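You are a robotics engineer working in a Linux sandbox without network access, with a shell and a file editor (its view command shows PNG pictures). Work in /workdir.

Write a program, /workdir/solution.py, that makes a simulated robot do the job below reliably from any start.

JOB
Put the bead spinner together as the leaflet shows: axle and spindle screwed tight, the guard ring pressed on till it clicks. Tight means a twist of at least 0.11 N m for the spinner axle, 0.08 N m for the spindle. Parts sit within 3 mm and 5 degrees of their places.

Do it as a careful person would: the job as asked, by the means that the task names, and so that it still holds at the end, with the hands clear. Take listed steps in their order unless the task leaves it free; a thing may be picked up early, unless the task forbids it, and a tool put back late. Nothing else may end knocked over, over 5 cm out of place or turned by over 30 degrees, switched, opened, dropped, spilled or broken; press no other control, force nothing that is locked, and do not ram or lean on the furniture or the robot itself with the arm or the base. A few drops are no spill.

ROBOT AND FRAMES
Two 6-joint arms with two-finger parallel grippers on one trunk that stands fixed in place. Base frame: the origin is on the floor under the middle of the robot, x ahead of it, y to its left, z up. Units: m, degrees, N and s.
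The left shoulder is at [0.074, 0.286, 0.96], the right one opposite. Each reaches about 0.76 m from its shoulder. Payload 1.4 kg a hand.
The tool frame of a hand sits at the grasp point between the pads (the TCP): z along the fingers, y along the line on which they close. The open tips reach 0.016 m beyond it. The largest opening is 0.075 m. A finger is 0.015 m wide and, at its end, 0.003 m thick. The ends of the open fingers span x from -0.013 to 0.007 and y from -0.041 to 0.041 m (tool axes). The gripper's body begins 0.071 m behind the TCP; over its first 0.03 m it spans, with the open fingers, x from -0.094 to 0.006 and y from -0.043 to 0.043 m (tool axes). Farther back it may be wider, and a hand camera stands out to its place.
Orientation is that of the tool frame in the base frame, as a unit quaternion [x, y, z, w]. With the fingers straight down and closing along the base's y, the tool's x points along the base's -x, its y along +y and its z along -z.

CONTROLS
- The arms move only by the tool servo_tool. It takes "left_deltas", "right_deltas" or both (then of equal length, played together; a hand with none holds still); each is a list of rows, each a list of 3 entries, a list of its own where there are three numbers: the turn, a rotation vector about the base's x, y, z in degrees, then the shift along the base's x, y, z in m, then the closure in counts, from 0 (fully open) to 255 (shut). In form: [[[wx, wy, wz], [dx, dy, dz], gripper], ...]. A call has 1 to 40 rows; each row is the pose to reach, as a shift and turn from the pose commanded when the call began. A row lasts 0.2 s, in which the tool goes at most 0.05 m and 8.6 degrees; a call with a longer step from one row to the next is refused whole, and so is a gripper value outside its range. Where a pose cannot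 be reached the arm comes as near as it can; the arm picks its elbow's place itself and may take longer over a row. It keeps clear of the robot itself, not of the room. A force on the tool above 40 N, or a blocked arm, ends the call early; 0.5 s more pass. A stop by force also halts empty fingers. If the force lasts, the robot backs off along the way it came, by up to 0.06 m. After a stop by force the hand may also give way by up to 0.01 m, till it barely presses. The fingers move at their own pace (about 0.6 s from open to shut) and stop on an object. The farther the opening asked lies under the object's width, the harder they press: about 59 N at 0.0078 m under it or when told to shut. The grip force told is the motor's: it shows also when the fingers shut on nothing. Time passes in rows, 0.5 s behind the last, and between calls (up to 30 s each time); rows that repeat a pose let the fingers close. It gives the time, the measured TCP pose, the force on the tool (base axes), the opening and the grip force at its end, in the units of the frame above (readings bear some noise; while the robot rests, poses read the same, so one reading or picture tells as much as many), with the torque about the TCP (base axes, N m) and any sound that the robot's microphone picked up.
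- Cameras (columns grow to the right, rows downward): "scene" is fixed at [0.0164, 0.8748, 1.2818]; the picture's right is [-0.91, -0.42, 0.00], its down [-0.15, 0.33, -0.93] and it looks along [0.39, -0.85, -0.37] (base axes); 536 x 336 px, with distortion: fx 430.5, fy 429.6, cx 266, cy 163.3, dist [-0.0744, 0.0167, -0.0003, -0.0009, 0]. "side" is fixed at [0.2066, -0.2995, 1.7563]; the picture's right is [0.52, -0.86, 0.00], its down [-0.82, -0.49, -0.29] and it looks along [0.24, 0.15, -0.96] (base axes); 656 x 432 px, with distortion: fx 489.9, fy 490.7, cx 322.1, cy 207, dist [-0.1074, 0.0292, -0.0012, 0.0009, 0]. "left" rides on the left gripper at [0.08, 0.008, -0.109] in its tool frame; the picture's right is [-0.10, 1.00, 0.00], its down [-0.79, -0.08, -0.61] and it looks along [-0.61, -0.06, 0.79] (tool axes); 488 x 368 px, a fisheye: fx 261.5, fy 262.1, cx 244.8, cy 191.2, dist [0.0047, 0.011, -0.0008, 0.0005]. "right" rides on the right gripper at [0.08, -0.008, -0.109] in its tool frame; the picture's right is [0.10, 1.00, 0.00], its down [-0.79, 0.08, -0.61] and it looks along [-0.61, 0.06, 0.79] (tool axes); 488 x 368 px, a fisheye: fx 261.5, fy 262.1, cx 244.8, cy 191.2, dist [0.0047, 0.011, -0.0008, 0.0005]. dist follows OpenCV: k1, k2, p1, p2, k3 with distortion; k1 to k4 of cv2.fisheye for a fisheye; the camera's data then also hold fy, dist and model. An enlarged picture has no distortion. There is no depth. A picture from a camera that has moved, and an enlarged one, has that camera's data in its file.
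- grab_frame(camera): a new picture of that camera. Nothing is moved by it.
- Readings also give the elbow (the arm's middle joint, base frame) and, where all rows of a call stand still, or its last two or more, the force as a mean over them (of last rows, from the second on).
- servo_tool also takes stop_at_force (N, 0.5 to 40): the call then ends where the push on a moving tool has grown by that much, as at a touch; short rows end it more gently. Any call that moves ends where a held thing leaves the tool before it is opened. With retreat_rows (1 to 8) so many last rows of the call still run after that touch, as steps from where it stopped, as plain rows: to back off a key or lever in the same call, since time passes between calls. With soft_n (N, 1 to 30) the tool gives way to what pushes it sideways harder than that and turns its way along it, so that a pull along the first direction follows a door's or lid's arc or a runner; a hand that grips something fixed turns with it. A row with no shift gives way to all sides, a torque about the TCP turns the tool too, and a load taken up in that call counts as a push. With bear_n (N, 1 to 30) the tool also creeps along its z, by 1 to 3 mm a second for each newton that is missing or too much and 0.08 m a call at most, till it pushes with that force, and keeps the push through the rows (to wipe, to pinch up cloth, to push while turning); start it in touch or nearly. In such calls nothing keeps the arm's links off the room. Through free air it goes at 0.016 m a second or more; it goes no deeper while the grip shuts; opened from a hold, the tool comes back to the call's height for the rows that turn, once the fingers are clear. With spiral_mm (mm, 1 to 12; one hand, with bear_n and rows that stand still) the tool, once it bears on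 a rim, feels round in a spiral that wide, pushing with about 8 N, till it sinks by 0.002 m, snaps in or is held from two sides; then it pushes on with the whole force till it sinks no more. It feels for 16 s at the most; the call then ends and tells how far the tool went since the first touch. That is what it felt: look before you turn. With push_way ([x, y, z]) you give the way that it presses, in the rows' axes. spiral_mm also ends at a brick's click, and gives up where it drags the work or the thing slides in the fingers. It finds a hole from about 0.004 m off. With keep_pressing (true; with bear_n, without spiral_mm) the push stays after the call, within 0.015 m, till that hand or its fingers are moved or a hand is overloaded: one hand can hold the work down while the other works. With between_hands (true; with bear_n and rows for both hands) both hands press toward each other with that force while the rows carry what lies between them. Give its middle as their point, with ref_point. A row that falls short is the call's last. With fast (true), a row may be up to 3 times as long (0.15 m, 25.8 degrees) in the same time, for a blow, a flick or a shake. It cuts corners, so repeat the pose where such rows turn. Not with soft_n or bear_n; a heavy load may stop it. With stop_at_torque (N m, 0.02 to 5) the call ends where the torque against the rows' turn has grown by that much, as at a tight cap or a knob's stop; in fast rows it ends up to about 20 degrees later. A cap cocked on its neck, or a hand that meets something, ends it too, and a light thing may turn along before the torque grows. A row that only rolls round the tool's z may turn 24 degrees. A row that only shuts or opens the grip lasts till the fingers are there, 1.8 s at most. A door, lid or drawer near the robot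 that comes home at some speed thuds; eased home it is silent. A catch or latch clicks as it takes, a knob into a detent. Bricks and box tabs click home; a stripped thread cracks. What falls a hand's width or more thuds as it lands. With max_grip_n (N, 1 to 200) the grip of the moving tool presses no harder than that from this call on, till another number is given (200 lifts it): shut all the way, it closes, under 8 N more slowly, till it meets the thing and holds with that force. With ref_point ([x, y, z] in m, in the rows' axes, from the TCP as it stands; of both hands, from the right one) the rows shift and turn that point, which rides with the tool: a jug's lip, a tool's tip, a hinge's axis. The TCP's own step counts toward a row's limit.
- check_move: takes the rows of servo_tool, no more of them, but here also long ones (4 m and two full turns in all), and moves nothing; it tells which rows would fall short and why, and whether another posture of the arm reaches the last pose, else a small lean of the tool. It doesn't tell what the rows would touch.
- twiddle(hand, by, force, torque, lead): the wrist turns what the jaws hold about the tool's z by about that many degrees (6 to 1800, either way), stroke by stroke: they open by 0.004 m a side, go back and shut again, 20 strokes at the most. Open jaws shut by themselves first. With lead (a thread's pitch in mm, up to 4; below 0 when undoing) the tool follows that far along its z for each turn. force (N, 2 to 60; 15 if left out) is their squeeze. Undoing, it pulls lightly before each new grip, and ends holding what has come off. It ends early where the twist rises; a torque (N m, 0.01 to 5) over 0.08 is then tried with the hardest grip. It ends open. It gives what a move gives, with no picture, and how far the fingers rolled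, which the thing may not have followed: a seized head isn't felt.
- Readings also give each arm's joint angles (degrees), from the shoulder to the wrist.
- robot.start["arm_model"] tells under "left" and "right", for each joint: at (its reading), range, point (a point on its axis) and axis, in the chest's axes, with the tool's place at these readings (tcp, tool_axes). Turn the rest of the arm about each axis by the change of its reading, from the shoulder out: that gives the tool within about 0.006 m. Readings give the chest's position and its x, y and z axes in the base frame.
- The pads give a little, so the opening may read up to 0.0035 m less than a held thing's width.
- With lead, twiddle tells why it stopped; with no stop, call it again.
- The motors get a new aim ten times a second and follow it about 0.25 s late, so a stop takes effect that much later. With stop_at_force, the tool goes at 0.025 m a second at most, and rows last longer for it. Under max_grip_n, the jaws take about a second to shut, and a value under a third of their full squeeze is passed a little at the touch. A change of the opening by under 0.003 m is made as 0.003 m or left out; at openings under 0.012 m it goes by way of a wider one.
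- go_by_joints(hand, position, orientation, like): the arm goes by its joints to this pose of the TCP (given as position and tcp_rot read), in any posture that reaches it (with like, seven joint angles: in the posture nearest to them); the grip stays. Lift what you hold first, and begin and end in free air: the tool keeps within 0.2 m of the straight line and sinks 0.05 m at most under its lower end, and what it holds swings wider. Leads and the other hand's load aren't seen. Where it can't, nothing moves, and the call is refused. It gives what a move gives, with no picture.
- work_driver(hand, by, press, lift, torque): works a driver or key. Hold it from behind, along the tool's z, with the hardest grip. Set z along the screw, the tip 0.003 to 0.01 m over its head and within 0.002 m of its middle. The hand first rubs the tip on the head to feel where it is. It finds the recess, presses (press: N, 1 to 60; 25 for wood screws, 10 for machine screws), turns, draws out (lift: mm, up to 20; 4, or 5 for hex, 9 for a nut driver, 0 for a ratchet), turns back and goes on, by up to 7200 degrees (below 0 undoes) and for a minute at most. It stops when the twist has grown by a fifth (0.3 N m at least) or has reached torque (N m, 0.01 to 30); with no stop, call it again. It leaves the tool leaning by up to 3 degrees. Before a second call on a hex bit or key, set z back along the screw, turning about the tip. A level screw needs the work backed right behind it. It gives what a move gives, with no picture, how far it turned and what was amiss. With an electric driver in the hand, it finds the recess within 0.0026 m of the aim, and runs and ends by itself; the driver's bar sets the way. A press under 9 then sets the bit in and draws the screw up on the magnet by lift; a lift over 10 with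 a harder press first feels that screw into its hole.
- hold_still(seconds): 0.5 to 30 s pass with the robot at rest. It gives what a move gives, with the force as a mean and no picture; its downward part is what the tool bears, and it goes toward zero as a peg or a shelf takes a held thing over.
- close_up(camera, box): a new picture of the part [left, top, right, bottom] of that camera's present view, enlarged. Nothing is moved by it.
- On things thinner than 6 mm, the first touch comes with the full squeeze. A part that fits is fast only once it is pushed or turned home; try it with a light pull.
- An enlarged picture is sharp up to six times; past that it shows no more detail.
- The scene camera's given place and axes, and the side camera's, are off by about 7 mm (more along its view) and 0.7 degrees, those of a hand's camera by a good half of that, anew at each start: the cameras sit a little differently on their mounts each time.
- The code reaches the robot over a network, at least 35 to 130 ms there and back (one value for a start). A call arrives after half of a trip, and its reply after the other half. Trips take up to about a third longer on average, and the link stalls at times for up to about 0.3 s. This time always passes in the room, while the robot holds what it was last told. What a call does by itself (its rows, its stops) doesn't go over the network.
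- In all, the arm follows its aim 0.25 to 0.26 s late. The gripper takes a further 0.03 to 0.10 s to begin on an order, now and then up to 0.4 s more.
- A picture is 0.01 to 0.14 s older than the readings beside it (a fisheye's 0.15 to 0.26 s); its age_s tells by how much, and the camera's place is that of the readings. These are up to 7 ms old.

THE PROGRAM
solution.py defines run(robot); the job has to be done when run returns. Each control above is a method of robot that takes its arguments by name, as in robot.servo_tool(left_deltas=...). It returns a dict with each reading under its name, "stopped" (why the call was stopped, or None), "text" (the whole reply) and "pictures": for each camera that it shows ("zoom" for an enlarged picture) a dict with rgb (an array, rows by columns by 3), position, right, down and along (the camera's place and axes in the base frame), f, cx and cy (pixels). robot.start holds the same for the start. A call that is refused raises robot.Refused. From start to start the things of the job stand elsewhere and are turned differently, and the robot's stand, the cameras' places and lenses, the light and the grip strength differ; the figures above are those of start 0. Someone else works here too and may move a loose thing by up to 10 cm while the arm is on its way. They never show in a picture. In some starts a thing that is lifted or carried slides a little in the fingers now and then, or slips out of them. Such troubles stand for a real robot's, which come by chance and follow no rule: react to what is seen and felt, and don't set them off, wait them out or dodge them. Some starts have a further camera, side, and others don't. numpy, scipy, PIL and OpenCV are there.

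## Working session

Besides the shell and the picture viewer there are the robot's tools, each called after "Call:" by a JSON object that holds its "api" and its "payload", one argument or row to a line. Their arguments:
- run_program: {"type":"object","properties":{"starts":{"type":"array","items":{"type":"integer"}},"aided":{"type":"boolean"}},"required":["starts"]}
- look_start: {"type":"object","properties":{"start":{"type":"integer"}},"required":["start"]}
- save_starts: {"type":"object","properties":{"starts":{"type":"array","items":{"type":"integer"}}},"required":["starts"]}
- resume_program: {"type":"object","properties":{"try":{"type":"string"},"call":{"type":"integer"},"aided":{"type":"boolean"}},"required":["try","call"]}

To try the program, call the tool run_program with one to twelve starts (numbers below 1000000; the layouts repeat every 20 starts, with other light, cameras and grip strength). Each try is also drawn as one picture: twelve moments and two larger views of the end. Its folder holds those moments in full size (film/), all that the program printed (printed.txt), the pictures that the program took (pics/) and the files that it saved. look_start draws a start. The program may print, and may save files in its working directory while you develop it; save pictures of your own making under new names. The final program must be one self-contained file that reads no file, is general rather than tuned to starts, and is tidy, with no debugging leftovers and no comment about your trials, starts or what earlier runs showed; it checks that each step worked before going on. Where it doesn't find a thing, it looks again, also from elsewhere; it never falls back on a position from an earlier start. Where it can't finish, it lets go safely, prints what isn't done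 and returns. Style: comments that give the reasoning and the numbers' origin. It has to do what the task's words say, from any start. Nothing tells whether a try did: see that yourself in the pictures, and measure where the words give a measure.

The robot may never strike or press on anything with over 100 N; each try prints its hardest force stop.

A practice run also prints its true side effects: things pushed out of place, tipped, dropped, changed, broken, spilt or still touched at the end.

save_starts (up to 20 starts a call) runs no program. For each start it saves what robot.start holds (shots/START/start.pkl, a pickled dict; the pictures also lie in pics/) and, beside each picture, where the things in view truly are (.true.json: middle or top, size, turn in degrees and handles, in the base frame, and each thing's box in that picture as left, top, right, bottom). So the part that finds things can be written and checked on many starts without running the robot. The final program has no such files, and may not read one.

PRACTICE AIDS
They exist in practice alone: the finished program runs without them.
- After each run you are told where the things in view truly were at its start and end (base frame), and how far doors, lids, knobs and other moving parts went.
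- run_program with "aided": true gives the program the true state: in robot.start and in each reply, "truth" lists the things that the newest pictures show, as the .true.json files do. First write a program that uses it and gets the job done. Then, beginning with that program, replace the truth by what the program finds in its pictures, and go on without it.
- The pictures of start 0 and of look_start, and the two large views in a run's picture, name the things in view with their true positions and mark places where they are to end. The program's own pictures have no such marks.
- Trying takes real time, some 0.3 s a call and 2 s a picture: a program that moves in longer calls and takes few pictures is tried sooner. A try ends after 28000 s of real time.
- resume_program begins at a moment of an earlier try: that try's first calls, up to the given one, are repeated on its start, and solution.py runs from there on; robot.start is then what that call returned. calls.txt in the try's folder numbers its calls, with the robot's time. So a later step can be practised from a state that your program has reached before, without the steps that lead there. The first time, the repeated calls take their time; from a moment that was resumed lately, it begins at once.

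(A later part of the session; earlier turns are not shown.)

```bash
cd /workdir; ls; wc -l src/*.py dev/*.py; cat src/a_geometry.py
```

```text
dev
mk.sh
mont.py
ov.sh
pics
runs
shots
show.py
solution.py
src
src_old1
st_bowl.pkl
st_bowlhover.pkl
st_collar.pkl
st_holding.pkl
st_hover.pkl
st_hover22.pkl
st_hover29.pkl
st_hover45.pkl
st_in.pkl
st_on22.pkl
st_on29.pkl
st_on45.pkl
st_open.pkl
st_pinched.pkl
st_prepress.pkl
st_pressed.pkl
st_ring.pkl
st_seated.pkl
st_sgrip.pkl
st_shover.pkl
st_speck0.pkl
st_stack.pkl
st_t0.pkl
st_t1.pkl
st_t2.pkl
start0
tr.py
v
   170 src/a_geometry.py
   371 src/b_vision.py
    47 src/c_parts.py
   297 src/d_hands.py
   113 src/e_finding.py
   136 src/f_bench.py
    88 dev/base.py
    18 dev/body.py
    26 dev/cal.py
    25 dev/cal2.py
    19 dev/dbg.py
    14 dev/e1.py
    20 dev/e2.py
    25 dev/e3.py
    19 dev/e4.py
    13 dev/e5.py
    12 dev/fing.py
    70 dev/fing2.py
    33 dev/fit.py
    20 dev/kin.py
    95 dev/lab.py
    32 dev/off.py
     5 dev/p3.py
     7 dev/p4.py
    14 dev/plot.py
    43 dev/prof.py
    20 dev/prof2.py
    18 dev/proto.py
    23 dev/reach.py
    20 dev/t.py
    12 dev/t1.py
    28 dev/t2.py
     9 dev/t3.py
    14 dev/t4.py
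    20 dev/t5.py
    11 dev/t6.py
    15 dev/x1.py
    24 dev/x10.py
    14 dev/x11.py
    20 dev/x12.py
    21 dev/x13.py
    13 dev/x14.py
    30 dev/x15.py
    19 dev/x16.py
    14 dev/x17.py
    24 dev/x18.py
    25 dev/x19.py
    17 dev/x2.py
    24 dev/x3.py
    12 dev/x4.py
    17 dev/x5.py
    33 dev/x6.py
    19 dev/x7.py
    20 dev/x8.py
    13 dev/x9.py
    21 dev/y1.py
  2302 total
import functools
import itertools

import cv2
import numpy as np
from scipy.ndimage import distance_transform_edt
from scipy.spatial import cKDTree
from scipy.spatial.transform import Rotation

MM = 0.001
TABLE = 0.74                      # height of the table top
X, Y, Z = np.eye(3)


class Trouble(Exception):
    """A step could not be done or did not pass its check."""


# ---------------------------------------------------------------- poses

def unit(v):
    return v / (np.linalg.norm(v, axis=-1, keepdims=True) + 1e-12)


def ramp(x, low, high):
    return np.clip((x - low) / (high - low), 0, 1)


def wrap(degrees):
    return (degrees + 180) % 360 - 180


def rot(axis, degrees):
    x, y, z = unit(np.asarray(axis, float))
    k = np.array([[0, -z, y], [z, 0, -x], [-y, x, 0]])
    a = np.radians(degrees)
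    return np.eye(3) + np.sin(a) * k + (1 - np.cos(a)) * k @ k


def rot_by(vector):
    """The turn of a rotation vector in degrees."""
    return rot(vector, np.linalg.norm(vector))


def turn_of(r):
    """The rotation vector, in degrees, of a turn."""
    return Rotation.from_matrix(r).as_rotvec(degrees=True)


def swing(a, b):
    """The least turn that takes direction a to direction b."""
    axis = np.cross(a, b)
    return rot(axis + 1e-9 * X, np.degrees(np.arctan2(np.linalg.norm(axis), np.dot(a, b))))


def angle(a, b):
    return np.degrees(np.arccos(np.clip(unit(a) @ unit(b), -1, 1)))


def bearing_of(v):
    return np.degrees(np.arctan2(v[1], v[0]))


def pose(p=(0, 0, 0), r=np.eye(3)):
    t = np.eye(4)
    t[:3, :3], t[:3, 3] = r, p
    return t


def inv(t):
    return pose(-t[:3, :3].T @ t[:3, 3], t[:3, :3].T)


def carry(t, points):
    return np.asarray(points) @ t[:3, :3].T + t[:3, 3]


def shifted(t, by):
    return pose(t[:3, 3] + by, t[:3, :3])


def raised(t, height):
    return shifted(t, height * Z)


def turned(t, r, about):
    return pose(about + r @ (t[:3, 3] - about), r @ t[:3, :3])


def difference(a, b):
    """Shift (m) and turn (degrees) from pose a to pose b."""
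    return np.r_[b[:3, 3] - a[:3, 3], turn_of(b[:3, :3] @ a[:3, :3].T)]


def moved(t, d):
    return pose(t[:3, 3] + d[:3], rot_by(d[3:]) @ t[:3, :3])


def leaning(heading, lean):
    """Tool axes with the closing line level. The fingers lean from straight down toward the
    heading; the camera is behind them and gets lower as the lean grows."""
    return rot(Z, heading) @ rot(Y, -lean) @ np.diag([-1.0, 1.0, -1.0])


# ---------------------------------------------------------------- the arms

# Link lengths and joint ranges as robot.start["arm_model"] gives them, without its fixed joint.
ARM_BASE = {"left": np.array([0.06, 0.3, 0.96]), "right": np.array([0.06, -0.3, 0.96])}
ARM_SIGN = {"left": -1, "right": 1}
SHOULDER, UPPER_ARM, FOREARM, WRIST_LINK = 0.02, 0.264, np.array([0.245, 0, 0.06]), 0.074
WRIST_TO_TCP = np.array([0.044, 0, 0.1663])
# The elbow's own range begins at 2; near there the arm is straight and cannot be steered.
JOINT_RANGE = np.array([[-148, 173], [-88, 118], [20, 175], [-88, 88], [2, 178], [-118, 118]])


def joints_for(side, t):
    """Joint angles for a tool pose, or None where it is beyond the arm's length."""
    s, r = ARM_SIGN[side], t[:3, :3]
    wrist = t[:3, 3] - r @ WRIST_TO_TCP - ARM_BASE[side]
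    yaw = bearing_of(wrist)
    r = rot(Z, -yaw) @ r
    across = np.degrees(np.arcsin(np.clip(r[1, 2], -1, 1)))
    pitch = np.arctan2(-r[0, 2], -r[2, 2])
    roll = bearing_of((rot(Y, np.degrees(pitch)) @ rot(X, across) @ leaning(0, 0)).T @ r[:, 0])
    out = np.hypot(*wrist[:2]) - SHOULDER + WRIST_LINK * np.sin(pitch)
    up = wrist[2] + WRIST_LINK * np.cos(pitch)
    span, fore = np.hypot(out, up), np.linalg.norm(FOREARM)
    if not 0.1 < span < UPPER_ARM + fore:
        return None
    shoulder = np.degrees(np.arctan2(out, up) - np.arccos(
        (UPPER_ARM ** 2 + span ** 2 - fore ** 2) / (2 * UPPER_ARM * span)))
    elbow = np.degrees(np.arctan2(FOREARM[2], FOREARM[0]) + np.arccos(
        (span ** 2 - UPPER_ARM ** 2 - fore ** 2) / (2 * UPPER_ARM * fore)))
    return np.array([s * yaw, shoulder, elbow, np.degrees(pitch) + 180 - shoulder - elbow,
                     90 - s * across, s * roll])


def chain(side, q):
    """The tool pose at these joint angles, and the places of elbow and the two wrist joints."""
    s = ARM_SIGN[side]
    yaw, pitch = rot(Z, s * q[0]), rot(Y, q[1] + q[2] + q[3] - 180)
    links = np.cumsum([SHOULDER * X + rot(Y, q[1]) @ (UPPER_ARM * Z),
                       rot(Y, q[1] + q[2] - 90) @ FOREARM, pitch @ (-WRIST_LINK * Z)], axis=0)
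    links = links @ yaw.T + ARM_BASE[side]
    r = yaw @ pitch @ rot(X, s * (90 - q[4])) @ leaning(0, 0) @ rot(Z, s * q[5])
    return pose(links[2] + r @ WRIST_TO_TCP, r), links


def joint_room(side, t):
    """Degrees left to the nearest joint limit at a tool pose; below 0 it is out of reach."""
    q = joints_for(side, t)
    return -90.0 if q is None else min((q - JOINT_RANGE[:, 0]).min(), (JOINT_RANGE[:, 1] - q).min())


# The finger plate in the tool frame: one edge is straight along z, the other sweeps back
# toward the gripper's body. Its back thickens from the thin end to the root.
TIP, FINGER_EDGE = 0.016, 0.007
FINGER_Z = np.array([-0.062, -0.048, -0.040, -0.022, TIP])
FINGER_SWEEP = np.array([-0.097, -0.097, -0.065, -0.040, -0.006])
FINGER_BACK = np.array([0.030, 0.024, 0.020, 0.011, 0.003])
WIDEST = 0.075


def in_gripper(p, opening, margin):
    """Whether points (tool frame) lie in the fingers or the body, grown by the margin."""
    x, y, z = p[..., 0], np.abs(p[..., 1]) - opening / 2, p[..., 2]
    finger = ((z < TIP + margin) & (x < FINGER_EDGE + margin) & (y > -margin)
              & (x > np.interp(z - margin, FINGER_Z, FINGER_SWEEP))
              & (y < np.interp(z, FINGER_Z, FINGER_BACK) + margin))
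    return np.where(z > FINGER_Z[0], finger, (x < FINGER_EDGE + margin) & (y < 0.04))
```

```bash
cd /workdir; cat src/b_vision.py src/c_parts.py
```

```text
# ---------------------------------------------------------------- pictures

# Colours are told by log(red / green) and log(blue / green), counted from the table's green.
# That takes out shade, exposure and each camera's cast. Given: the middle and the spread.
COLOURS = {"table": (0.0, 0.0, 0.08, 0.10), "grey": (0.24, 0.10, 0.11, 0.14),
           "dark wood": (0.57, -0.10, 0.18, 0.20), "pale wood": (0.50, -0.27, 0.13, 0.19),
           "brass": (0.50, -1.10, 0.22, 0.45), "red": (1.35, 0.05, 0.35, 0.25),
           "purple": (0.70, 0.85, 0.25, 0.35), "teal": (-1.15, -0.03, 0.50, 0.22)}


def likeness(features, colour):
    a, b, spread_a, spread_b = COLOURS[colour]
    d = ((features[..., 0] - a) / spread_a) ** 2 + ((features[..., 1] - b) / spread_b) ** 2
    return 1 / (1 + (d / 2.5) ** 2)


def chroma(rgb):
    """The two colour ratios and, weighted low because shadows change it, the brightness."""
    log = np.log(rgb + 4)
    return np.dstack([log[..., 0] - log[..., 1], log[..., 2] - log[..., 1], 0.25 * log.mean(2)])


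def table_tint(rgb):
    c = chroma(cv2.GaussianBlur(rgb.astype(np.float32), (0, 0), 1))
    green = (c[..., 0] < -0.06) & (c[..., 0] > -0.5) & (rgb[..., 1] > 50)
    return np.float32([*np.median(c[green][:, :2], axis=0), 0])


def sample(image, uv, border=cv2.BORDER_REPLICATE):
    """Values at pixel places of shape (rows, columns, 2)."""
    return cv2.remap(image, uv.astype(np.float32), None, cv2.INTER_LINEAR, borderMode=border)


def camera_pose(picture):
    axes = np.c_[picture["right"], picture["down"], picture["along"]]
    return pose(picture["position"], Rotation.from_matrix(axes).as_matrix())


def to_pixels(lens, p):
    """Pixels of points in the camera's frame, for a fisheye picture or an enlarged one."""
    if lens.get("model") == "fisheye":
        r = np.hypot(p[..., 0], p[..., 1]) + 1e-12
        t = np.arctan2(r, p[..., 2])
        scale = t * np.polyval([*lens["dist"][::-1], 1], t * t) / r
    else:
        scale = 1 / np.maximum(p[..., 2], 1e-3)
    return (p[..., :2] * (scale[..., None] * [lens["f"], lens.get("fy", lens["f"])])
            + [lens["cx"], lens["cy"]])


class View:
    """A hand camera's picture, with where camera and fingers were."""

    def __init__(self, picture, tint, tool, mount, opening):
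        self.lens, self.tool, self.mount, self.opening = picture, tool, mount, opening
        self.rgb = cv2.GaussianBlur(picture["rgb"].astype(np.float32), (0, 0), 0.7)
        self.tint, self.features = tint, chroma(self.rgb) - tint
        self.size = np.array(self.rgb.shape[1::-1])

    @property
    def camera(self):
        return self.tool @ self.mount

    def pixels(self, points):
        return to_pixels(self.lens, carry(inv(self.camera), points))

    def pixel_size(self, point):
        return np.linalg.norm(point - self.camera[:3, 3]) / self.lens["f"]

    def without(self, things):
        """A mask of the picture that is 0 where these things, as (shape, pose), are."""
        mask = np.ones(self.rgb.shape[:2], np.uint8)
        for shape, place in things:
            hull = cv2.convexHull(np.int32(self.pixels(carry(place, shape.surface(5 * MM)[0]))))
            cv2.fillConvexPoly(mask, hull, 0)
        return cv2.erode(mask, np.ones((9, 9)))

    def shows(self, points, margin=1 * MM):
        """Whether points are in the picture and not behind the hand's own fingers."""
        uv = self.pixels(points)
        inside = ((uv > 3) & (uv < self.size - 4)).all(-1)
        if self.opening is None:
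            return inside
        eye = self.mount[:3, 3]
        rays = carry(inv(self.tool), points) - eye
        length = np.linalg.norm(rays, axis=-1, keepdims=True)
        steps = np.minimum(np.arange(0.08, 0.2, 2 * MM), length - 2 * margin)
        walk = eye + unit(rays)[:, None] * steps[..., None]
        return inside & ~in_gripper(walk, self.opening, margin).any(1)


# ---------------------------------------------------------------- shapes and their outlines

def circle(centre, radius, step):
    """Points of a level circle, the way along it and the way outward."""
    a = np.linspace(0, 2 * np.pi, max(12, int(2 * np.pi * radius / step)), endpoint=False)
    out = np.c_[np.cos(a), np.sin(a), 0 * a]
    return centre + radius * out, np.cross(Z, out), out


def line(a, b, out, step):
    n = max(1, round(np.linalg.norm(b - a) / step))
    s = (np.arange(n)[:, None] + 0.5) / n
    return a + s * (b - a), np.tile(unit(b - a), (n, 1)), np.tile(out, (n, 1))


def box(low, high, step):
    """Points all over the faces of a box."""
    p = np.stack(np.meshgrid(*(np.linspace(a, b, int((b - a) / step) + 2) for a, b in zip(low, high))), -1)
    return p[(np.isclose(p, low) | np.isclose(p, high)).any(-1)]


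def joined(pieces):
    """One list of points, ways along, ways out and colours from such pieces."""
    return (*(np.vstack([piece[k] for piece in pieces]) for k in range(3)),
            np.concatenate([[piece[3]] * len(piece[0]) for piece in pieces]))


class Lathe:
    """A turned part. Its section is a list of (radius, height, colour of the face that follows)
    in mm, running anticlockwise."""

    def __init__(self, section):
        self.section = np.array([row[:2] for row in section]) * MM
        self.colours = [row[2] for row in section]
        self.radius, self.height = self.section.max(0)
        self.middle = self.height / 2 * Z
        self.size = np.hypot(2 * self.radius, self.height)
        self.solid = np.zeros((1100, 600), np.uint8)     # the section in cells of 0.1 mm
        cv2.fillPoly(self.solid, [np.int32(np.round(self.section * 1e4)) + [0, 1]], 1)

    @functools.cache
    def surface(self, step):
        """Points all over the part, and their colours."""
        rings = [(*circle(z * Z, r, step), colour)
                 for a, b, colour in zip(self.section, np.roll(self.section, -1, 0), self.colours)
                 for r, z in np.linspace(a, b, int(np.hypot(*(b - a)) / step) + 1, endpoint=False)]
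        return joined(rings)[::3]

    def holds(self, p):
        r = np.clip(np.hypot(p[..., 0], p[..., 1]) * 1e4 + 0.5, 0, 599).astype(int)
        return self.solid[np.clip(p[..., 2] * 1e4 + 1.5, 0, 1099).astype(int), r] > 0

    def hides(self, points, eye):
        """Whether the part lies between these points and the eye."""
        way = unit(eye - points)
        first = np.maximum(((self.middle - points) * way).sum(1) - self.size / 2, 0)
        steps = first[:, None] + np.arange(0, self.size, 0.7 * MM)
        return self.holds(points[:, None] + way[:, None] * steps[..., None]).any(1)

    def outline(self, eye, step):
        """The edges at which the part hides what is behind it, seen from the eye."""
        ends = np.roll(self.section, -1, axis=0)
        normals = unit((ends - self.section)[:, ::-1] * [1, -1])
        reach, side = np.hypot(*eye[:2]), np.arctan2(eye[1], eye[0])
        pieces = []
        for i, ((r, z), (r2, z2), (nr, nz)) in enumerate(zip(self.section, ends, normals)):
            if r > 0 and np.cross(np.r_[normals[i - 1], 0], [nr, nz, 0])[2] > 0.01:
                p, along, out = circle(z * Z, r, step)
                before, after = (n[0] * out + n[1] * Z for n in normals[[i - 1, i]])
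                facing = [((eye - p) * n).sum(1) > 0 for n in (before, after)]
                for k in (0, 1):
                    edge = facing[k] & ~facing[1 - k]
                    pieces.append((p[edge], along[edge], unit(before + after)[edge],
                                   self.colours[i - 1 + k]))
            elif self.colours[i] != self.colours[i - 1] and min(nz, normals[i - 1, 1]) > 0.99:
                pieces.append((*circle(z * Z, r, step), self.colours[i]))
            grazing = nr * r - nz * (eye[2] - z)
            if nr > 0 and abs(grazing) < nr * reach:
                for a in side + np.array([-1, 1]) * np.arccos(grazing / (nr * reach)):
                    out = np.array([np.cos(a), np.sin(a), 0])
                    pieces.append((*line(r * out + z * Z, r2 * out + z2 * Z, nr * out + nz * Z,
                                         step), self.colours[i]))
        p, along, out, colours = joined([piece for piece in pieces if len(piece[0])])
        seen = ~self.hides(p + 0.3 * MM * out + 0.5 * MM * unit(eye - p), eye)
        return p[seen], along[seen], out[seen], colours[seen]


class Stack:
    """Turned parts on one axis, given as (part, height of its lower end)."""

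    def __init__(self, members):
        self.members = members
        self.height = max(shape.height + z for shape, z in members)
        self.middle = self.height / 2 * Z
        self.size = np.hypot(2 * max(shape.radius for shape, _ in members), self.height)

    def hides(self, points, eye):
        return np.any([shape.hides(points - z * Z, eye - z * Z) for shape, z in self.members], axis=0)

    def outline(self, eye, step):
        p, along, out, colours = (np.concatenate(column) for column in zip(*(
            (p + z * Z, *rest) for shape, z in self.members
            for p, *rest in [shape.outline(eye - z * Z, step)])))
        seen = ~self.hides(p + 0.3 * MM * out + 0.5 * MM * unit(eye - p), eye)
        return p[seen], along[seen], out[seen], colours[seen]


class Block:
    """A board that stands on z = 0. Marks are circles (x, radius, colour) on its top's middle
    line; one without a colour is a hole."""

    def __init__(self, size, colour, marks=()):
        self.half, self.colour, self.marks = np.array(size) * MM / 2, colour, marks
        self.height, self.middle = 2 * self.half[2], self.half[2] * Z
        self.size = 2 * np.linalg.norm(self.half)

    @functools.cache
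    def surface(self, step):
        p = box(self.middle - self.half, self.middle + self.half, step)
        colours = np.full(len(p), self.colour)
        for x, r, colour in self.marks:
            colours[np.linalg.norm(p - [x * MM, 0, self.height], axis=1) < r * MM] = colour or self.colour
        return p, colours

    def hides(self, points, eye):
        ends = (self.middle + [-self.half, self.half] - points[:, None]) / (eye - points + 1e-12)[:, None]
        return np.maximum(ends.min(1).max(1), 0) < ends.max(1).min(1)

    def outline(self, eye, step):
        pieces = []
        for a, way in itertools.product((0, 1), (-1, 1)):
            out, run = way * np.eye(3)[a], self.half * np.eye(3)[1 - a]
            low = out * self.half
            # A side in shadow hides its lower edge, so the upper one counts too; where the side
            # shows so narrow that the two could be mistaken for each other, neither does.
            shown = self.height * np.sin(np.arctan2((eye - low) @ out, eye[2])) / step
            if not 0.3 < shown < 1:
                top = low + self.height * Z
                pieces.append((*line(top - run, top + run, out + Z, step), self.colour))
            if shown >= 1:
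                pieces.append((*line(low - run, low + run, out - Z, step), self.colour))
        for x, r, colour in self.marks:
            p, along, out = circle(np.array([x * MM, 0, self.height]), r * MM, step / 2)
            pieces.append((p, along, out, colour) if colour else (p, along, -out, self.colour))
        return joined(pieces)


# ---------------------------------------------------------------- fitting a shape to a picture

class Fit:
    """The pose at which a shape's outline lies on the edges of a picture.

    It begins at a guess whose spread (m and degrees, as a covariance) tells how far off it may
    be. Support is the share of the outline that met an edge."""

    def __init__(self, view, shape, guess, spread, covers=()):
        self.view, self.shape, self.guess, self.covers = view, shape, guess, covers
        self.pose, self.support, self.count = guess, 0.0, 0
        self.prior, self.information = np.linalg.inv(spread), np.zeros((6, 6))
        pixel = view.pixel_size(carry(guess, shape.middle))
        self.step = max(4 * pixel, shape.size / 70)
        shift, turn = np.sqrt(np.diag(spread)).reshape(2, 3).max(1)
        reach = np.clip(2.5 * shift / pixel, 6, 120)
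        span = np.clip(max(reach / 2, np.radians(turn) * shape.size / pixel), 6, 30)
        if reach > 12:
            self.slide(reach, pixel)
        for span in (span, span, max(5, span / 2)):
            self.search(int(span))
        for span in (4, 3, 3):
            self.refine(span)

    def outline(self):
        """The visible outline: points, their pixels, outward normals there, and colours."""
        eye, r = self.view.camera[:3, 3], self.pose[:3, :3]
        p, along, out, colours = self.shape.outline(carry(inv(self.pose), eye), self.step)
        p = carry(self.pose, p)
        seen = self.view.shows(p)
        for shape, place in self.covers:
            seen &= ~shape.hides(carry(inv(place), p), carry(inv(place), eye))
        p, along, out = p[seen], along[seen] @ r.T, out[seen] @ r.T
        uv = self.view.pixels(p)
        normal = unit(self.view.pixels(p + 1e-5 * along) - uv)[:, ::-1] * [1, -1]
        normal *= np.sign(((self.view.pixels(p + 1e-5 * out) - uv) * normal).sum(1))[:, None]
        return p, uv, normal, colours[seen]

    def slopes(self, p, uv, normal):
        """How far each outline point moves outward, in pixels, as the pose changes."""
        slope = np.stack([((self.view.pixels(p + 1e-5 * e) - uv) * normal).sum(1) * 1e5
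                          for e in np.eye(3)], 1)
        return np.c_[slope, np.cross(p - self.pose[:3, 3], slope) * np.pi / 180]

    def contrast(self, uv, normal, colours, gap):
        """How well places look like an edge with the part's colour inside and another outside."""
        inner = sample(self.view.features, uv - gap * normal[:, None])
        outer = sample(self.view.features, uv + gap * normal[:, None])
        strength = np.linalg.norm(inner - outer, axis=2)
        strength /= np.hypot(strength, 0.25)
        for colour in set(colours):
            rows = colours == colour
            strength[rows] *= likeness(inner[rows], colour) * (1 - 0.5 * likeness(outer[rows], colour))
        return strength

    def slide(self, reach, pixel):
        """Try the outline all over the part of the picture where it may be."""
        p, uv, normal, colours = self.outline()
        if len(p) < 8:
            return
        pitch = max(1.5, reach / 20)
        line_of = np.arange(-reach, reach + 0.1, pitch)
        shifts = np.stack(np.meshgrid(line_of, line_of), -1).reshape(-1, 2)
        score = self.contrast(uv[:, None] + shifts, normal, colours, pitch + 1)
        score = score.mean(0) * (1 - 0.2 * (shifts ** 2).sum(1) / reach ** 2)
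        # The likeliest change of the pose that brings about the best shift in the picture.
        middle = p.mean(0)
        slope = self.slopes(np.array([middle] * 2), self.view.pixels(middle), np.eye(2))
        self.pose = moved(self.pose, np.linalg.solve(self.prior + slope.T @ slope,
                                                     slope.T @ shifts[score.argmax()]))

    def search(self, span):
        """Draw many small sets of edges near the outline, and keep the pose of the set that
        the rest of the outline agrees with best."""
        p, uv, normal, colours = self.outline()
        if len(p) < 8:
            return
        s = np.arange(-span, span + 1.0)
        profile = self.contrast(uv[:, None] + normal[:, None] * s[:, None], normal, colours, 2)
        peaks = profile * (profile >= cv2.dilate(profile, np.ones((1, 5))))
        chance = peaks.ravel().astype(float) ** 3 + 1e-12
        point, offset = np.divmod(np.random.default_rng(0).choice(
            chance.size, (600, 7), p=chance / chance.sum()), len(s))
        slope, off = self.slopes(p, uv, normal), difference(self.guess, self.pose)
        rows = slope[point].transpose(0, 2, 1)
        steps = np.linalg.solve(rows @ slope[point] + self.prior,
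                                rows @ s[offset][..., None] - (self.prior @ off)[:, None])[..., 0]
        steps[0] = 0
        near = np.pad(cv2.GaussianBlur(peaks, (7, 1), 1.3), ((0, 0), (1, 1))) / 0.31
        met = near[np.arange(len(p)), np.clip(np.round(steps @ slope.T) + span + 1, 0,
                                              len(s) + 1).astype(int)]
        doubt = (((steps + off) @ self.prior) * (steps + off)).sum(1)
        self.pose = moved(self.pose, steps[(met.mean(1) - 0.002 * doubt).argmax()])

    def edges(self, uv, normal, colours, span):
        """For each outline point, the distance along its normal to the best edge, if any."""
        s = np.arange(-span, span + 0.1, 0.5)
        strength = self.contrast(uv[:, None] + normal[:, None] * s[:, None], normal, colours, 2)
        best = (strength * (1 - 0.4 * (s / span) ** 2)).argmax(1)
        # Ratios of colours pull an edge toward its darker side, so it is placed by the plain values.
        s = s[best, None] + np.arange(-2.5, 2.6, 0.5)
        at = uv[:, None] + normal[:, None] * s[..., None]
        slope = ((sample(self.view.rgb, at + 0.75 * normal[:, None])
                  - sample(self.view.rgb, at - 0.75 * normal[:, None])) ** 2).sum(2) ** 2 + 1e-9
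        return (slope * s).sum(1) / slope.sum(1), strength[np.arange(len(uv)), best] > 0.12

    def refine(self, span):
        p, uv, normal, colours = self.outline()
        self.count, self.support = len(p), 0.0
        if len(p) < 8:
            return
        gap, found = self.edges(uv, normal, colours, span)
        slope = self.slopes(p, uv, normal)
        off, step = difference(self.guess, self.pose), np.zeros(6)
        for scale in (span, span / 2, span / 3, span / 4, span / 4):
            # Edges are good to half a pixel, and neighbours share their errors: the whole
            # outline counts as 60 measurements.
            weight = found / (1 + ((gap - slope @ step) / scale) ** 2) ** 2 * 240 / max(60, len(p))
            self.information = slope.T @ (weight[:, None] * slope)
            step = np.linalg.solve(self.information + self.prior,
                                   slope.T @ (weight * gap) - self.prior @ off)
        self.pose = moved(self.pose, step)
        self.support = np.mean(found & (np.abs(gap - slope @ step) < 1.3))


def spread(shift, turn, axes=np.eye(3), lever=np.zeros(3)):
    """The covariance of a pose that is so far off (m, degrees) along and about these axes. The
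    lever runs from the point that it turns about to its origin."""
    both = np.kron(np.eye(2), axes)
    both[:3, 3:] = np.cross(axes.T, lever).T * np.pi / 180
    return both @ np.diag(np.r_[np.broadcast_to(shift, 3), np.broadcast_to(turn, 3)] ** 2) @ both.T


# ---------------------------------------------------------------- the parts

# Sizes in mm, as measured in enlarged pictures of the parts.
GREY, BRASS, DARK, PALE = "grey", "brass", "dark wood", "pale wood"
FOOT = Block((162, 116, 20.5), DARK, [(-23, 7.25, BRASS), (63, 6.5, None)])
INSERT, NEEDLE_HOLE = np.array([[-23, 0, 20.5], [63, 0, 20.5]]) * MM
RACK = Block((216, 44, 15), PALE)
PEG = Lathe([(0, 0, GREY), (4, 0, GREY), (4, 30, GREY), (0, 30, GREY)])
# The polished shaft mirrors the table at its rim, so it looks a little thinner than it is.
AXLE = Lathe([(0, 0, GREY), (2.3, 0, GREY), (2.8, 0.6, GREY), (2.8, 9, BRASS), (11.6, 9, BRASS),
              (13, 10.2, BRASS), (13, 18.6, BRASS), (11.6, 19.8, BRASS), (5.8, 19.8, BRASS),
              (5.8, 22, BRASS), (3.5, 22, GREY), (3.5, 52, GREY), (2.3, 54, GREY), (0, 54, GREY)])
SPINDLE = Lathe([(0, 0, DARK), (11.4, 0, DARK), (12, 0.6, DARK), (12, 18.5, DARK), (7, 29.8, DARK),
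                 (5.9, 67.6, DARK), (3.8, 72, DARK), (0, 72, DARK)])
BEARING = Lathe([(4.2, 0, GREY), (10.4, 0, GREY), (11, 0.6, GREY), (11, 6.4, GREY), (10.4, 7, GREY),
                 (9.36, 7, "red"), (5.93, 7, GREY), (4.2, 7, GREY)])
SLEEVE = Lathe([(4.2, 0, GREY), (7, 0, GREY), (7, 16, GREY), (4.7, 16, GREY), (4.2, 15.5, GREY)])
BOWL = Lathe([(r, z, PALE) for r, z in ((0, 0), (34, 0), (44.8, 5.3), (48.7, 13.3), (50, 17), (50, 33.8),
                                        (49.2, 34.6), (46.6, 34.6), (45.8, 33.8), (45.8, 20), (30, 8),
                                        (17, 8), (17, 46.8), (15.3, 48.5))]
             + [(2.9, 48.5, GREY), (2.9, 58.4, GREY), (2.3, 59, GREY), (0, 59, GREY)])
RING = Lathe([(r, z, "teal") for r, z in ((50.5, 0), (53.5, 0), (53.5, 8.9), (52.2, 10.4), (39.5, 12),
                                          (39.5, 23.9), (35.9, 23.9), (35.9, 6.2), (50.5, 6.6))])
NEEDLE = Lathe([(r, z, "purple") for r, z in ((0, 0), (6, 0), (6, 39.5), (3.5, 46), (0, 46))])


class Fingers:
    """The outline of both fingertips as their own camera sees it, in the tool frame."""

    # From the back of one finger over its end to the swept edge of its pad; y from the pad.
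    CORNERS = np.array([(7, 13.05, -30), (7, 6.44, -14), (7, 3.99, 0), (7, 2.38, 9), (7, 1.16, 15.3),
                        (7, 0, 15.3), (-5.3, 0, 15.3), (-12.76, 0, 8), (-22.63, 0, -5),
                        (-30.63, 0, -18)]) * MM
    middle, size = np.zeros(3), 0.09

    def __init__(self, opening):
        self.opening = opening

    def outline(self, eye, step):
        pieces = []
        for side in (1, -1):
            corners = (self.CORNERS + self.opening / 2 * Y) * [1, side, 1]
            for a, b in zip(corners, corners[1:]):
                pieces.append((*line(a, b, side * unit(np.cross(b - a, eye - a)), step), GREY))
        return joined(pieces)
```

```bash
cd /workdir; cat src/d_hands.py
```

```text
# ---------------------------------------------------------------- knowing where the hands are

class Calibration:
    """A Kalman filter for what the joint readings lack, with the foot as its landmark.

    Each arm has six lasting joint offsets and six that come from play and change as the joint
    moves. The last three entries are the foot's x, y and yaw."""

    # Spreads in degrees. The tool is read much better in place than in direction, so the offsets
    # that tip it come with others that keep it where it is.
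    LASTING = np.array([0.6, 0.5, 0.5, 0.9, 1.4, 2.5])
    TIPPING = np.array([-0.4, 1.25, -1.05, 1.45, 0, 0])
    PLAY = np.array([0.25, 0.2, 0.2, 0.3, 0.5, 0.8])
    FIRST = {"left": 0, "right": 12}

    def __init__(self):
        self.state = np.zeros(27)
        self.cov = np.diag(np.r_[self.LASTING, self.PLAY, self.LASTING, self.PLAY, 1, 1, 90] ** 2)
        for i in self.FIRST.values():
            self.cov[i:i + 6, i:i + 6] += np.outer(self.TIPPING, self.TIPPING)

    @property
    def foot(self):
        return pose([*self.state[24:26], TABLE], rot(Z, self.state[26]))

    def error(self, side, play=1):
        i = self.FIRST[side]
        return self.state[i:i + 6] + play * self.state[i + 6:i + 12]

    def joints_moved(self, side, travel):
        i = np.arange(6) + self.FIRST[side] + 6
        keep = np.ones(27)
        keep[i] = np.exp(-travel / 3)
        self.state *= keep
        self.cov *= np.outer(keep, keep)
        self.cov[i, i] += self.PLAY ** 2 * (1 - keep[i] ** 2)

    def foot_may_have_moved(self, shift, turn):
        self.cov[24:, 24:] += np.diag([shift, shift, turn]) ** 2

    def foot_is_near(self, place):
        self.state[24:] = *place[:2, 3], bearing_of(place[:3, 0])
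        self.cov[24:], self.cov[:, 24:] = 0, 0
        self.foot_may_have_moved(0.01, 4)

    def slopes(self, hand, place):
        """How a thing's place, as this hand sees it, hangs on the hand's joint errors."""
        slope, back = np.zeros((6, 27)), inv(hand.tool) @ place
        for j, i in enumerate(self.FIRST[hand.side] + np.arange(6)):
            nudged = chain(hand.side, hand.joints + 0.01 * np.eye(6)[j])[0]
            slope[:, i] = slope[:, i + 6] = -100 * difference(place, nudged @ back)
        return slope

    def foot_slopes(self, hand):
        slope = self.slopes(hand, self.foot)
        slope[[0, 1, 5], [24, 25, 26]] = 1
        return slope

    def foot_spread(self, hand):
        """How far from its expected pose this hand may find the foot, generously."""
        slope = self.foot_slopes(hand)
        return 2 * slope @ self.cov @ slope.T + spread(1 * MM, 0.4)

    def observe(self, hand, fit):
        """Take in a fit of the foot, and move the fit along with the hand's new estimate."""
        before, slope = hand.tool, self.foot_slopes(hand)
        noise = np.linalg.inv(fit.information + fit.prior) + spread(0.2 * MM, 0.2)
        gap = difference(self.foot, fit.pose)
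        if gap @ np.linalg.solve(slope @ self.cov @ slope.T + noise, gap) > 40:
            self.foot_may_have_moved(np.linalg.norm(gap[:2]), abs(gap[5]))
        gain = self.cov @ slope.T @ np.linalg.inv(slope @ self.cov @ slope.T + noise)
        self.state += gain @ gap
        self.cov -= gain @ slope @ self.cov
        fit.view.tool = hand.tool
        fit.pose = hand.tool @ inv(before) @ fit.pose


def eased(steps):
    """Shares of a way, one a row, that begin and end slowly with at most 1 / steps in a row."""
    n = max(1, int(np.ceil(1.3 * steps)))
    s = np.arange(1, n + 1) / n
    return s - 0.3 * np.sin(2 * np.pi * s) / (2 * np.pi)


def straight(start, end, step=0.02, turn_step=5.0):
    d = difference(start, end)
    steps = max(np.linalg.norm(d[:3]) / step, np.linalg.norm(d[3:]) / turn_step)
    return [moved(start, s * d) for s in eased(steps)]


def arc(start, centre, degrees):
    """Poses of a turn about the upright through a point."""
    return [turned(start, rot(Z, s * degrees), centre) for s in eased(abs(degrees) / 8)]


def sweep(side, corners):
    """Poses on a way through these joint angles. Joints that turn evenly stay in their ranges."""
    way = [corners[0]] * 2
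    for a, b in zip(corners, corners[1:]):
        probe = [chain(side, q)[0] for q in np.linspace(a, b, 7)]
        d = 6 * np.array([difference(*pair) for pair in zip(probe, probe[1:])]).reshape(-1, 2, 3)
        rows = (np.linalg.norm(d, axis=2).max(0) / [0.04, 7.5]).max()
        way += list(np.linspace(a, b, int(np.ceil(rows)) + 1)[1:])
    way += [corners[-1]] * 2
    return [chain(side, np.mean(way[i:i + 3], axis=0))[0] for i in range(len(way) - 2)]


def overhead(side, t, level):
    """Joint angles over a pose at this height, drawn back and tipped as far as the arm needs."""
    up, back = raised(t, max(0.0, level - t[2, 3])), unit((ARM_BASE[side] - t[:3, 3]) * [1, 1, 0])
    for pull in np.arange(0, 0.3, 0.005):
        q = joints_for(side, shifted(up, pull * back))
        if q is not None and q[2] > JOINT_RANGE[2, 0]:
            return np.clip(q, *JOINT_RANGE.T)
    return joints_for(side, t)


class Hand:
    """One arm with its gripper and camera. All poses are true ones, as far as they are known."""

    # A moving joint trails its aim by so many degrees.
    FRICTION = np.array([0.1, 0.38, 0.08, 0.18, 0.2, 0.15])
    # N m for a radian between a joint and its aim, measured by pressing on the table.
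    STIFFNESS = np.array([70, 70, 65, 9, 5.5, 4.5])

    def __init__(self, robot, side, calibration):
        self.robot, self.side, self.calibration = robot, side, calibration
        self.read, self.reply = None, robot.start
        self.take(robot.start)
        picture = robot.start["pictures"][side]
        self.given_mount = self.mount = inv(chain(side, self.read)[0]) @ camera_pose(picture)
        self.tint = table_tint(picture["rgb"])
        self.mount_support = 0.0
        self.closure = round(255 * max(0.0, 1 - self.opening / WIDEST))
        # A joint's aim is the angle wanted, plus its sag, its friction and the load it is to bear.
        self.aim, self.wanted, self.rows = self.read, self.read, []
        self.sag, self.slack, self.push = np.zeros(6), np.zeros(6), np.zeros(3)
        self.find_mount(picture)

    # -- readings

    def take(self, reply):
        self.reply, self.opening = reply, reply[self.side + "_gripper_width"]
        self.note(pose(reply[self.side + "_position"],
                       Rotation.from_quat(reply[self.side + "_tcp_rot"]).as_matrix()))

    def note(self, read_pose):
        read = joints_for(self.side, read_pose)
        if self.read is not None:
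            self.calibration.joints_moved(self.side, np.maximum(abs(read - self.read) - 0.1, 0))
        self.read = read

    @property
    def joints(self):
        return self.read + self.calibration.error(self.side)

    @property
    def tool(self):
        return chain(self.side, self.joints)[0]

    # -- the camera

    def find_mount(self, picture):
        """The fingers are in every picture; where they show tells how the camera really sits."""
        view = View(picture, self.tint, np.eye(4), self.given_mount, None)
        for depth in (0, -5 * MM, 5 * MM):
            fit = Fit(view, Fingers(self.opening), pose(depth * unit(-view.mount[:3, 3])),
                      spread(4 * MM, 0.3))
            if fit.support > self.mount_support:
                self.mount, self.mount_support = inv(fit.pose) @ self.given_mount, fit.support

    def picture(self, at=None, radius=0.0):
        """The whole view, or an enlarged one of what lies within the radius of a point."""
        if at is None:
            picture = self.robot.grab_frame(camera=self.side)["pictures"][self.side]
        else:
            lens = self.robot.start["pictures"][self.side]
            size = np.array(lens["rgb"].shape[1::-1])
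            p = carry(inv(self.tool @ self.mount), at)
            half = np.clip(lens["f"] * radius / np.linalg.norm(p), 40, 150)
            middle = np.clip(to_pixels(lens, p), half, size - half)
            corners = [int(v) for v in (*(middle - half), *(middle + half))]
            picture = self.robot.close_up(camera=self.side, box=corners)["pictures"]["zoom"]
        self.note(camera_pose(picture) @ inv(self.given_mount))
        return View(picture, self.tint, self.tool, self.mount, self.opening)

    # -- moving

    def load(self, q, force, at):
        """The lead of the joints' aims that makes a point of the tool push with this force."""
        if np.linalg.norm(force) < 1e-6:
            return 0.0
        point = [carry(chain(self.side, q + d)[0], at) for d in np.r_[np.zeros((1, 6)), 0.01 * np.eye(6)]]
        return np.degrees((point[1:] - point[0]) @ force / np.radians(0.01) / self.STIFFNESS)

    def queue(self, path, push=np.zeros(3), at=np.zeros(3)):
        """Add a row for each pose, in which that point of the tool pushes with that force."""
        change = push - self.push
        rising = int(np.ceil(np.linalg.norm(change) / 3))            # 3 N in a row
        error = self.calibration.error(self.side)
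        way = [joints_for(self.side, t) for t in path + path[-1:] * (rising - len(path))]
        if any(q is None for q in way):
            raise Trouble(f"the {self.side} arm cannot reach there")
        for i, q in enumerate(way):
            travel, self.wanted = q - error - self.wanted, q - error
            trail = np.sign(travel) * self.FRICTION
            self.slack = trail + (self.slack - trail) * np.exp(-abs(travel) / 0.15)
            if i < rising:
                self.push = self.push + change / rising
            self.rows.append((self.wanted + self.sag + self.slack + self.load(q, self.push, at),
                              self.closure))

    def queue_grip(self, width):
        """Add a row that only opens or shuts; it lasts till the fingers are there."""
        aim = self.rows[-1][0] if self.rows else self.aim
        self.rows.append((aim, self.closure))
        self.closure = round(255 * (1 - width / WIDEST))
        self.rows.append((aim, self.closure))

    def play(self, **options):
        """Send the rows, within the limits of a row and of a call, and a last one to come to rest."""
        rows, self.rows = self.rows + self.rows[-1:], []
        poses, closures = [chain(self.side, self.aim)[0]], [None]
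        for aim, closure in rows:
            last = poses[-1]
            d = difference(last, chain(self.side, aim)[0])
            n = int(max(np.linalg.norm(d[:3]) / 0.048, np.linalg.norm(d[3:]) / 8.4)) + 1
            poses += [moved(last, d * (i + 1) / n) for i in range(n)]
            closures += [closure] * n
        for first in range(0, len(poses) - 1, 40):
            deltas = [self.row(poses[first], poses[i], closures[i])
                      for i in range(first + 1, min(first + 41, len(poses)))]
            self.take(self.robot.servo_tool(**{self.side + "_deltas": deltas}, **options))
            if self.reply["stopped"] or "out of reach" in self.reply["text"]:
                self.wanted, self.aim, self.push = self.read, self.read + self.sag, np.zeros(3)
                self.closure = deltas[0][2]
                raise Trouble(self.reply["stopped"] or f"the {self.side} arm fell short")
        self.aim = rows[-1][0]

    @staticmethod
    def row(start, end, closure):
        d = difference(start, end)
        return [d[3:].tolist(), d[:3].tolist(), closure]

    def can_follow(self, path):
        """Whether the robot's own check finds these poses clear of its body and its other arm."""
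        rows = [self.row(self.meant, t, self.closure) for t in path[::-1][::len(path) // 40 + 1][::-1]]
        return "fall short" not in self.robot.check_move(**{self.side + "_deltas": rows})["text"]

    @property
    def meant(self):
        """The pose that the tool was last sent to."""
        return chain(self.side, self.wanted + self.calibration.error(self.side))[0]

    def follow(self, path):
        """Go through poses in free air; what the tool then misses its pose by is put down to sag.
        Part of a small miss is chance, and is not worth correcting."""
        self.queue(path)
        self.play()
        miss = self.wanted - self.read
        self.sag = np.clip(self.sag + miss - 0.4 * np.clip(miss, -0.4, 0.4), -4, 4)

    def press(self, path, force, at):
        """Go through poses while a point of the tool pushes down so hard."""
        self.queue(path, -force * Z, at)
        self.play()

    def go(self, target, step=0.02):
        self.follow(straight(self.meant, target, step))

    def settle(self, target, within=1.0 * MM, step=0.02):
        """Go to a pose and correct what the readings show to be left."""
        for _ in range(4):
            self.go(target, step)
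            if np.linalg.norm(difference(self.tool, target)[:3] * [1, 1, 0.5]) < within:
                break

    def open(self, width):
        """Take the load off where the tool has got to, and open."""
        self.queue([self.tool if self.push.any() else self.meant])
        self.queue_grip(width)
        self.play()

    def shut(self, squeeze):
        self.queue_grip(0)
        self.play(max_grip_n=squeeze)

    def holds(self, width):
        """Whether something this wide is gripped. The pads give, so the opening reads less."""
        return self.closure == 255 and max(width - 4 * MM, 1.8 * MM) < self.opening < width + 2 * MM

    def twist(self, readings):
        """The torque against a clockwise turn, friction included, as a mean of several readings."""
        replies = [self.reply] + [self.robot.hold_still(seconds=0.5) for _ in range(readings - 1)]
        return np.mean([reply[self.side + "_wrist_torque"][2] for reply in replies])
```

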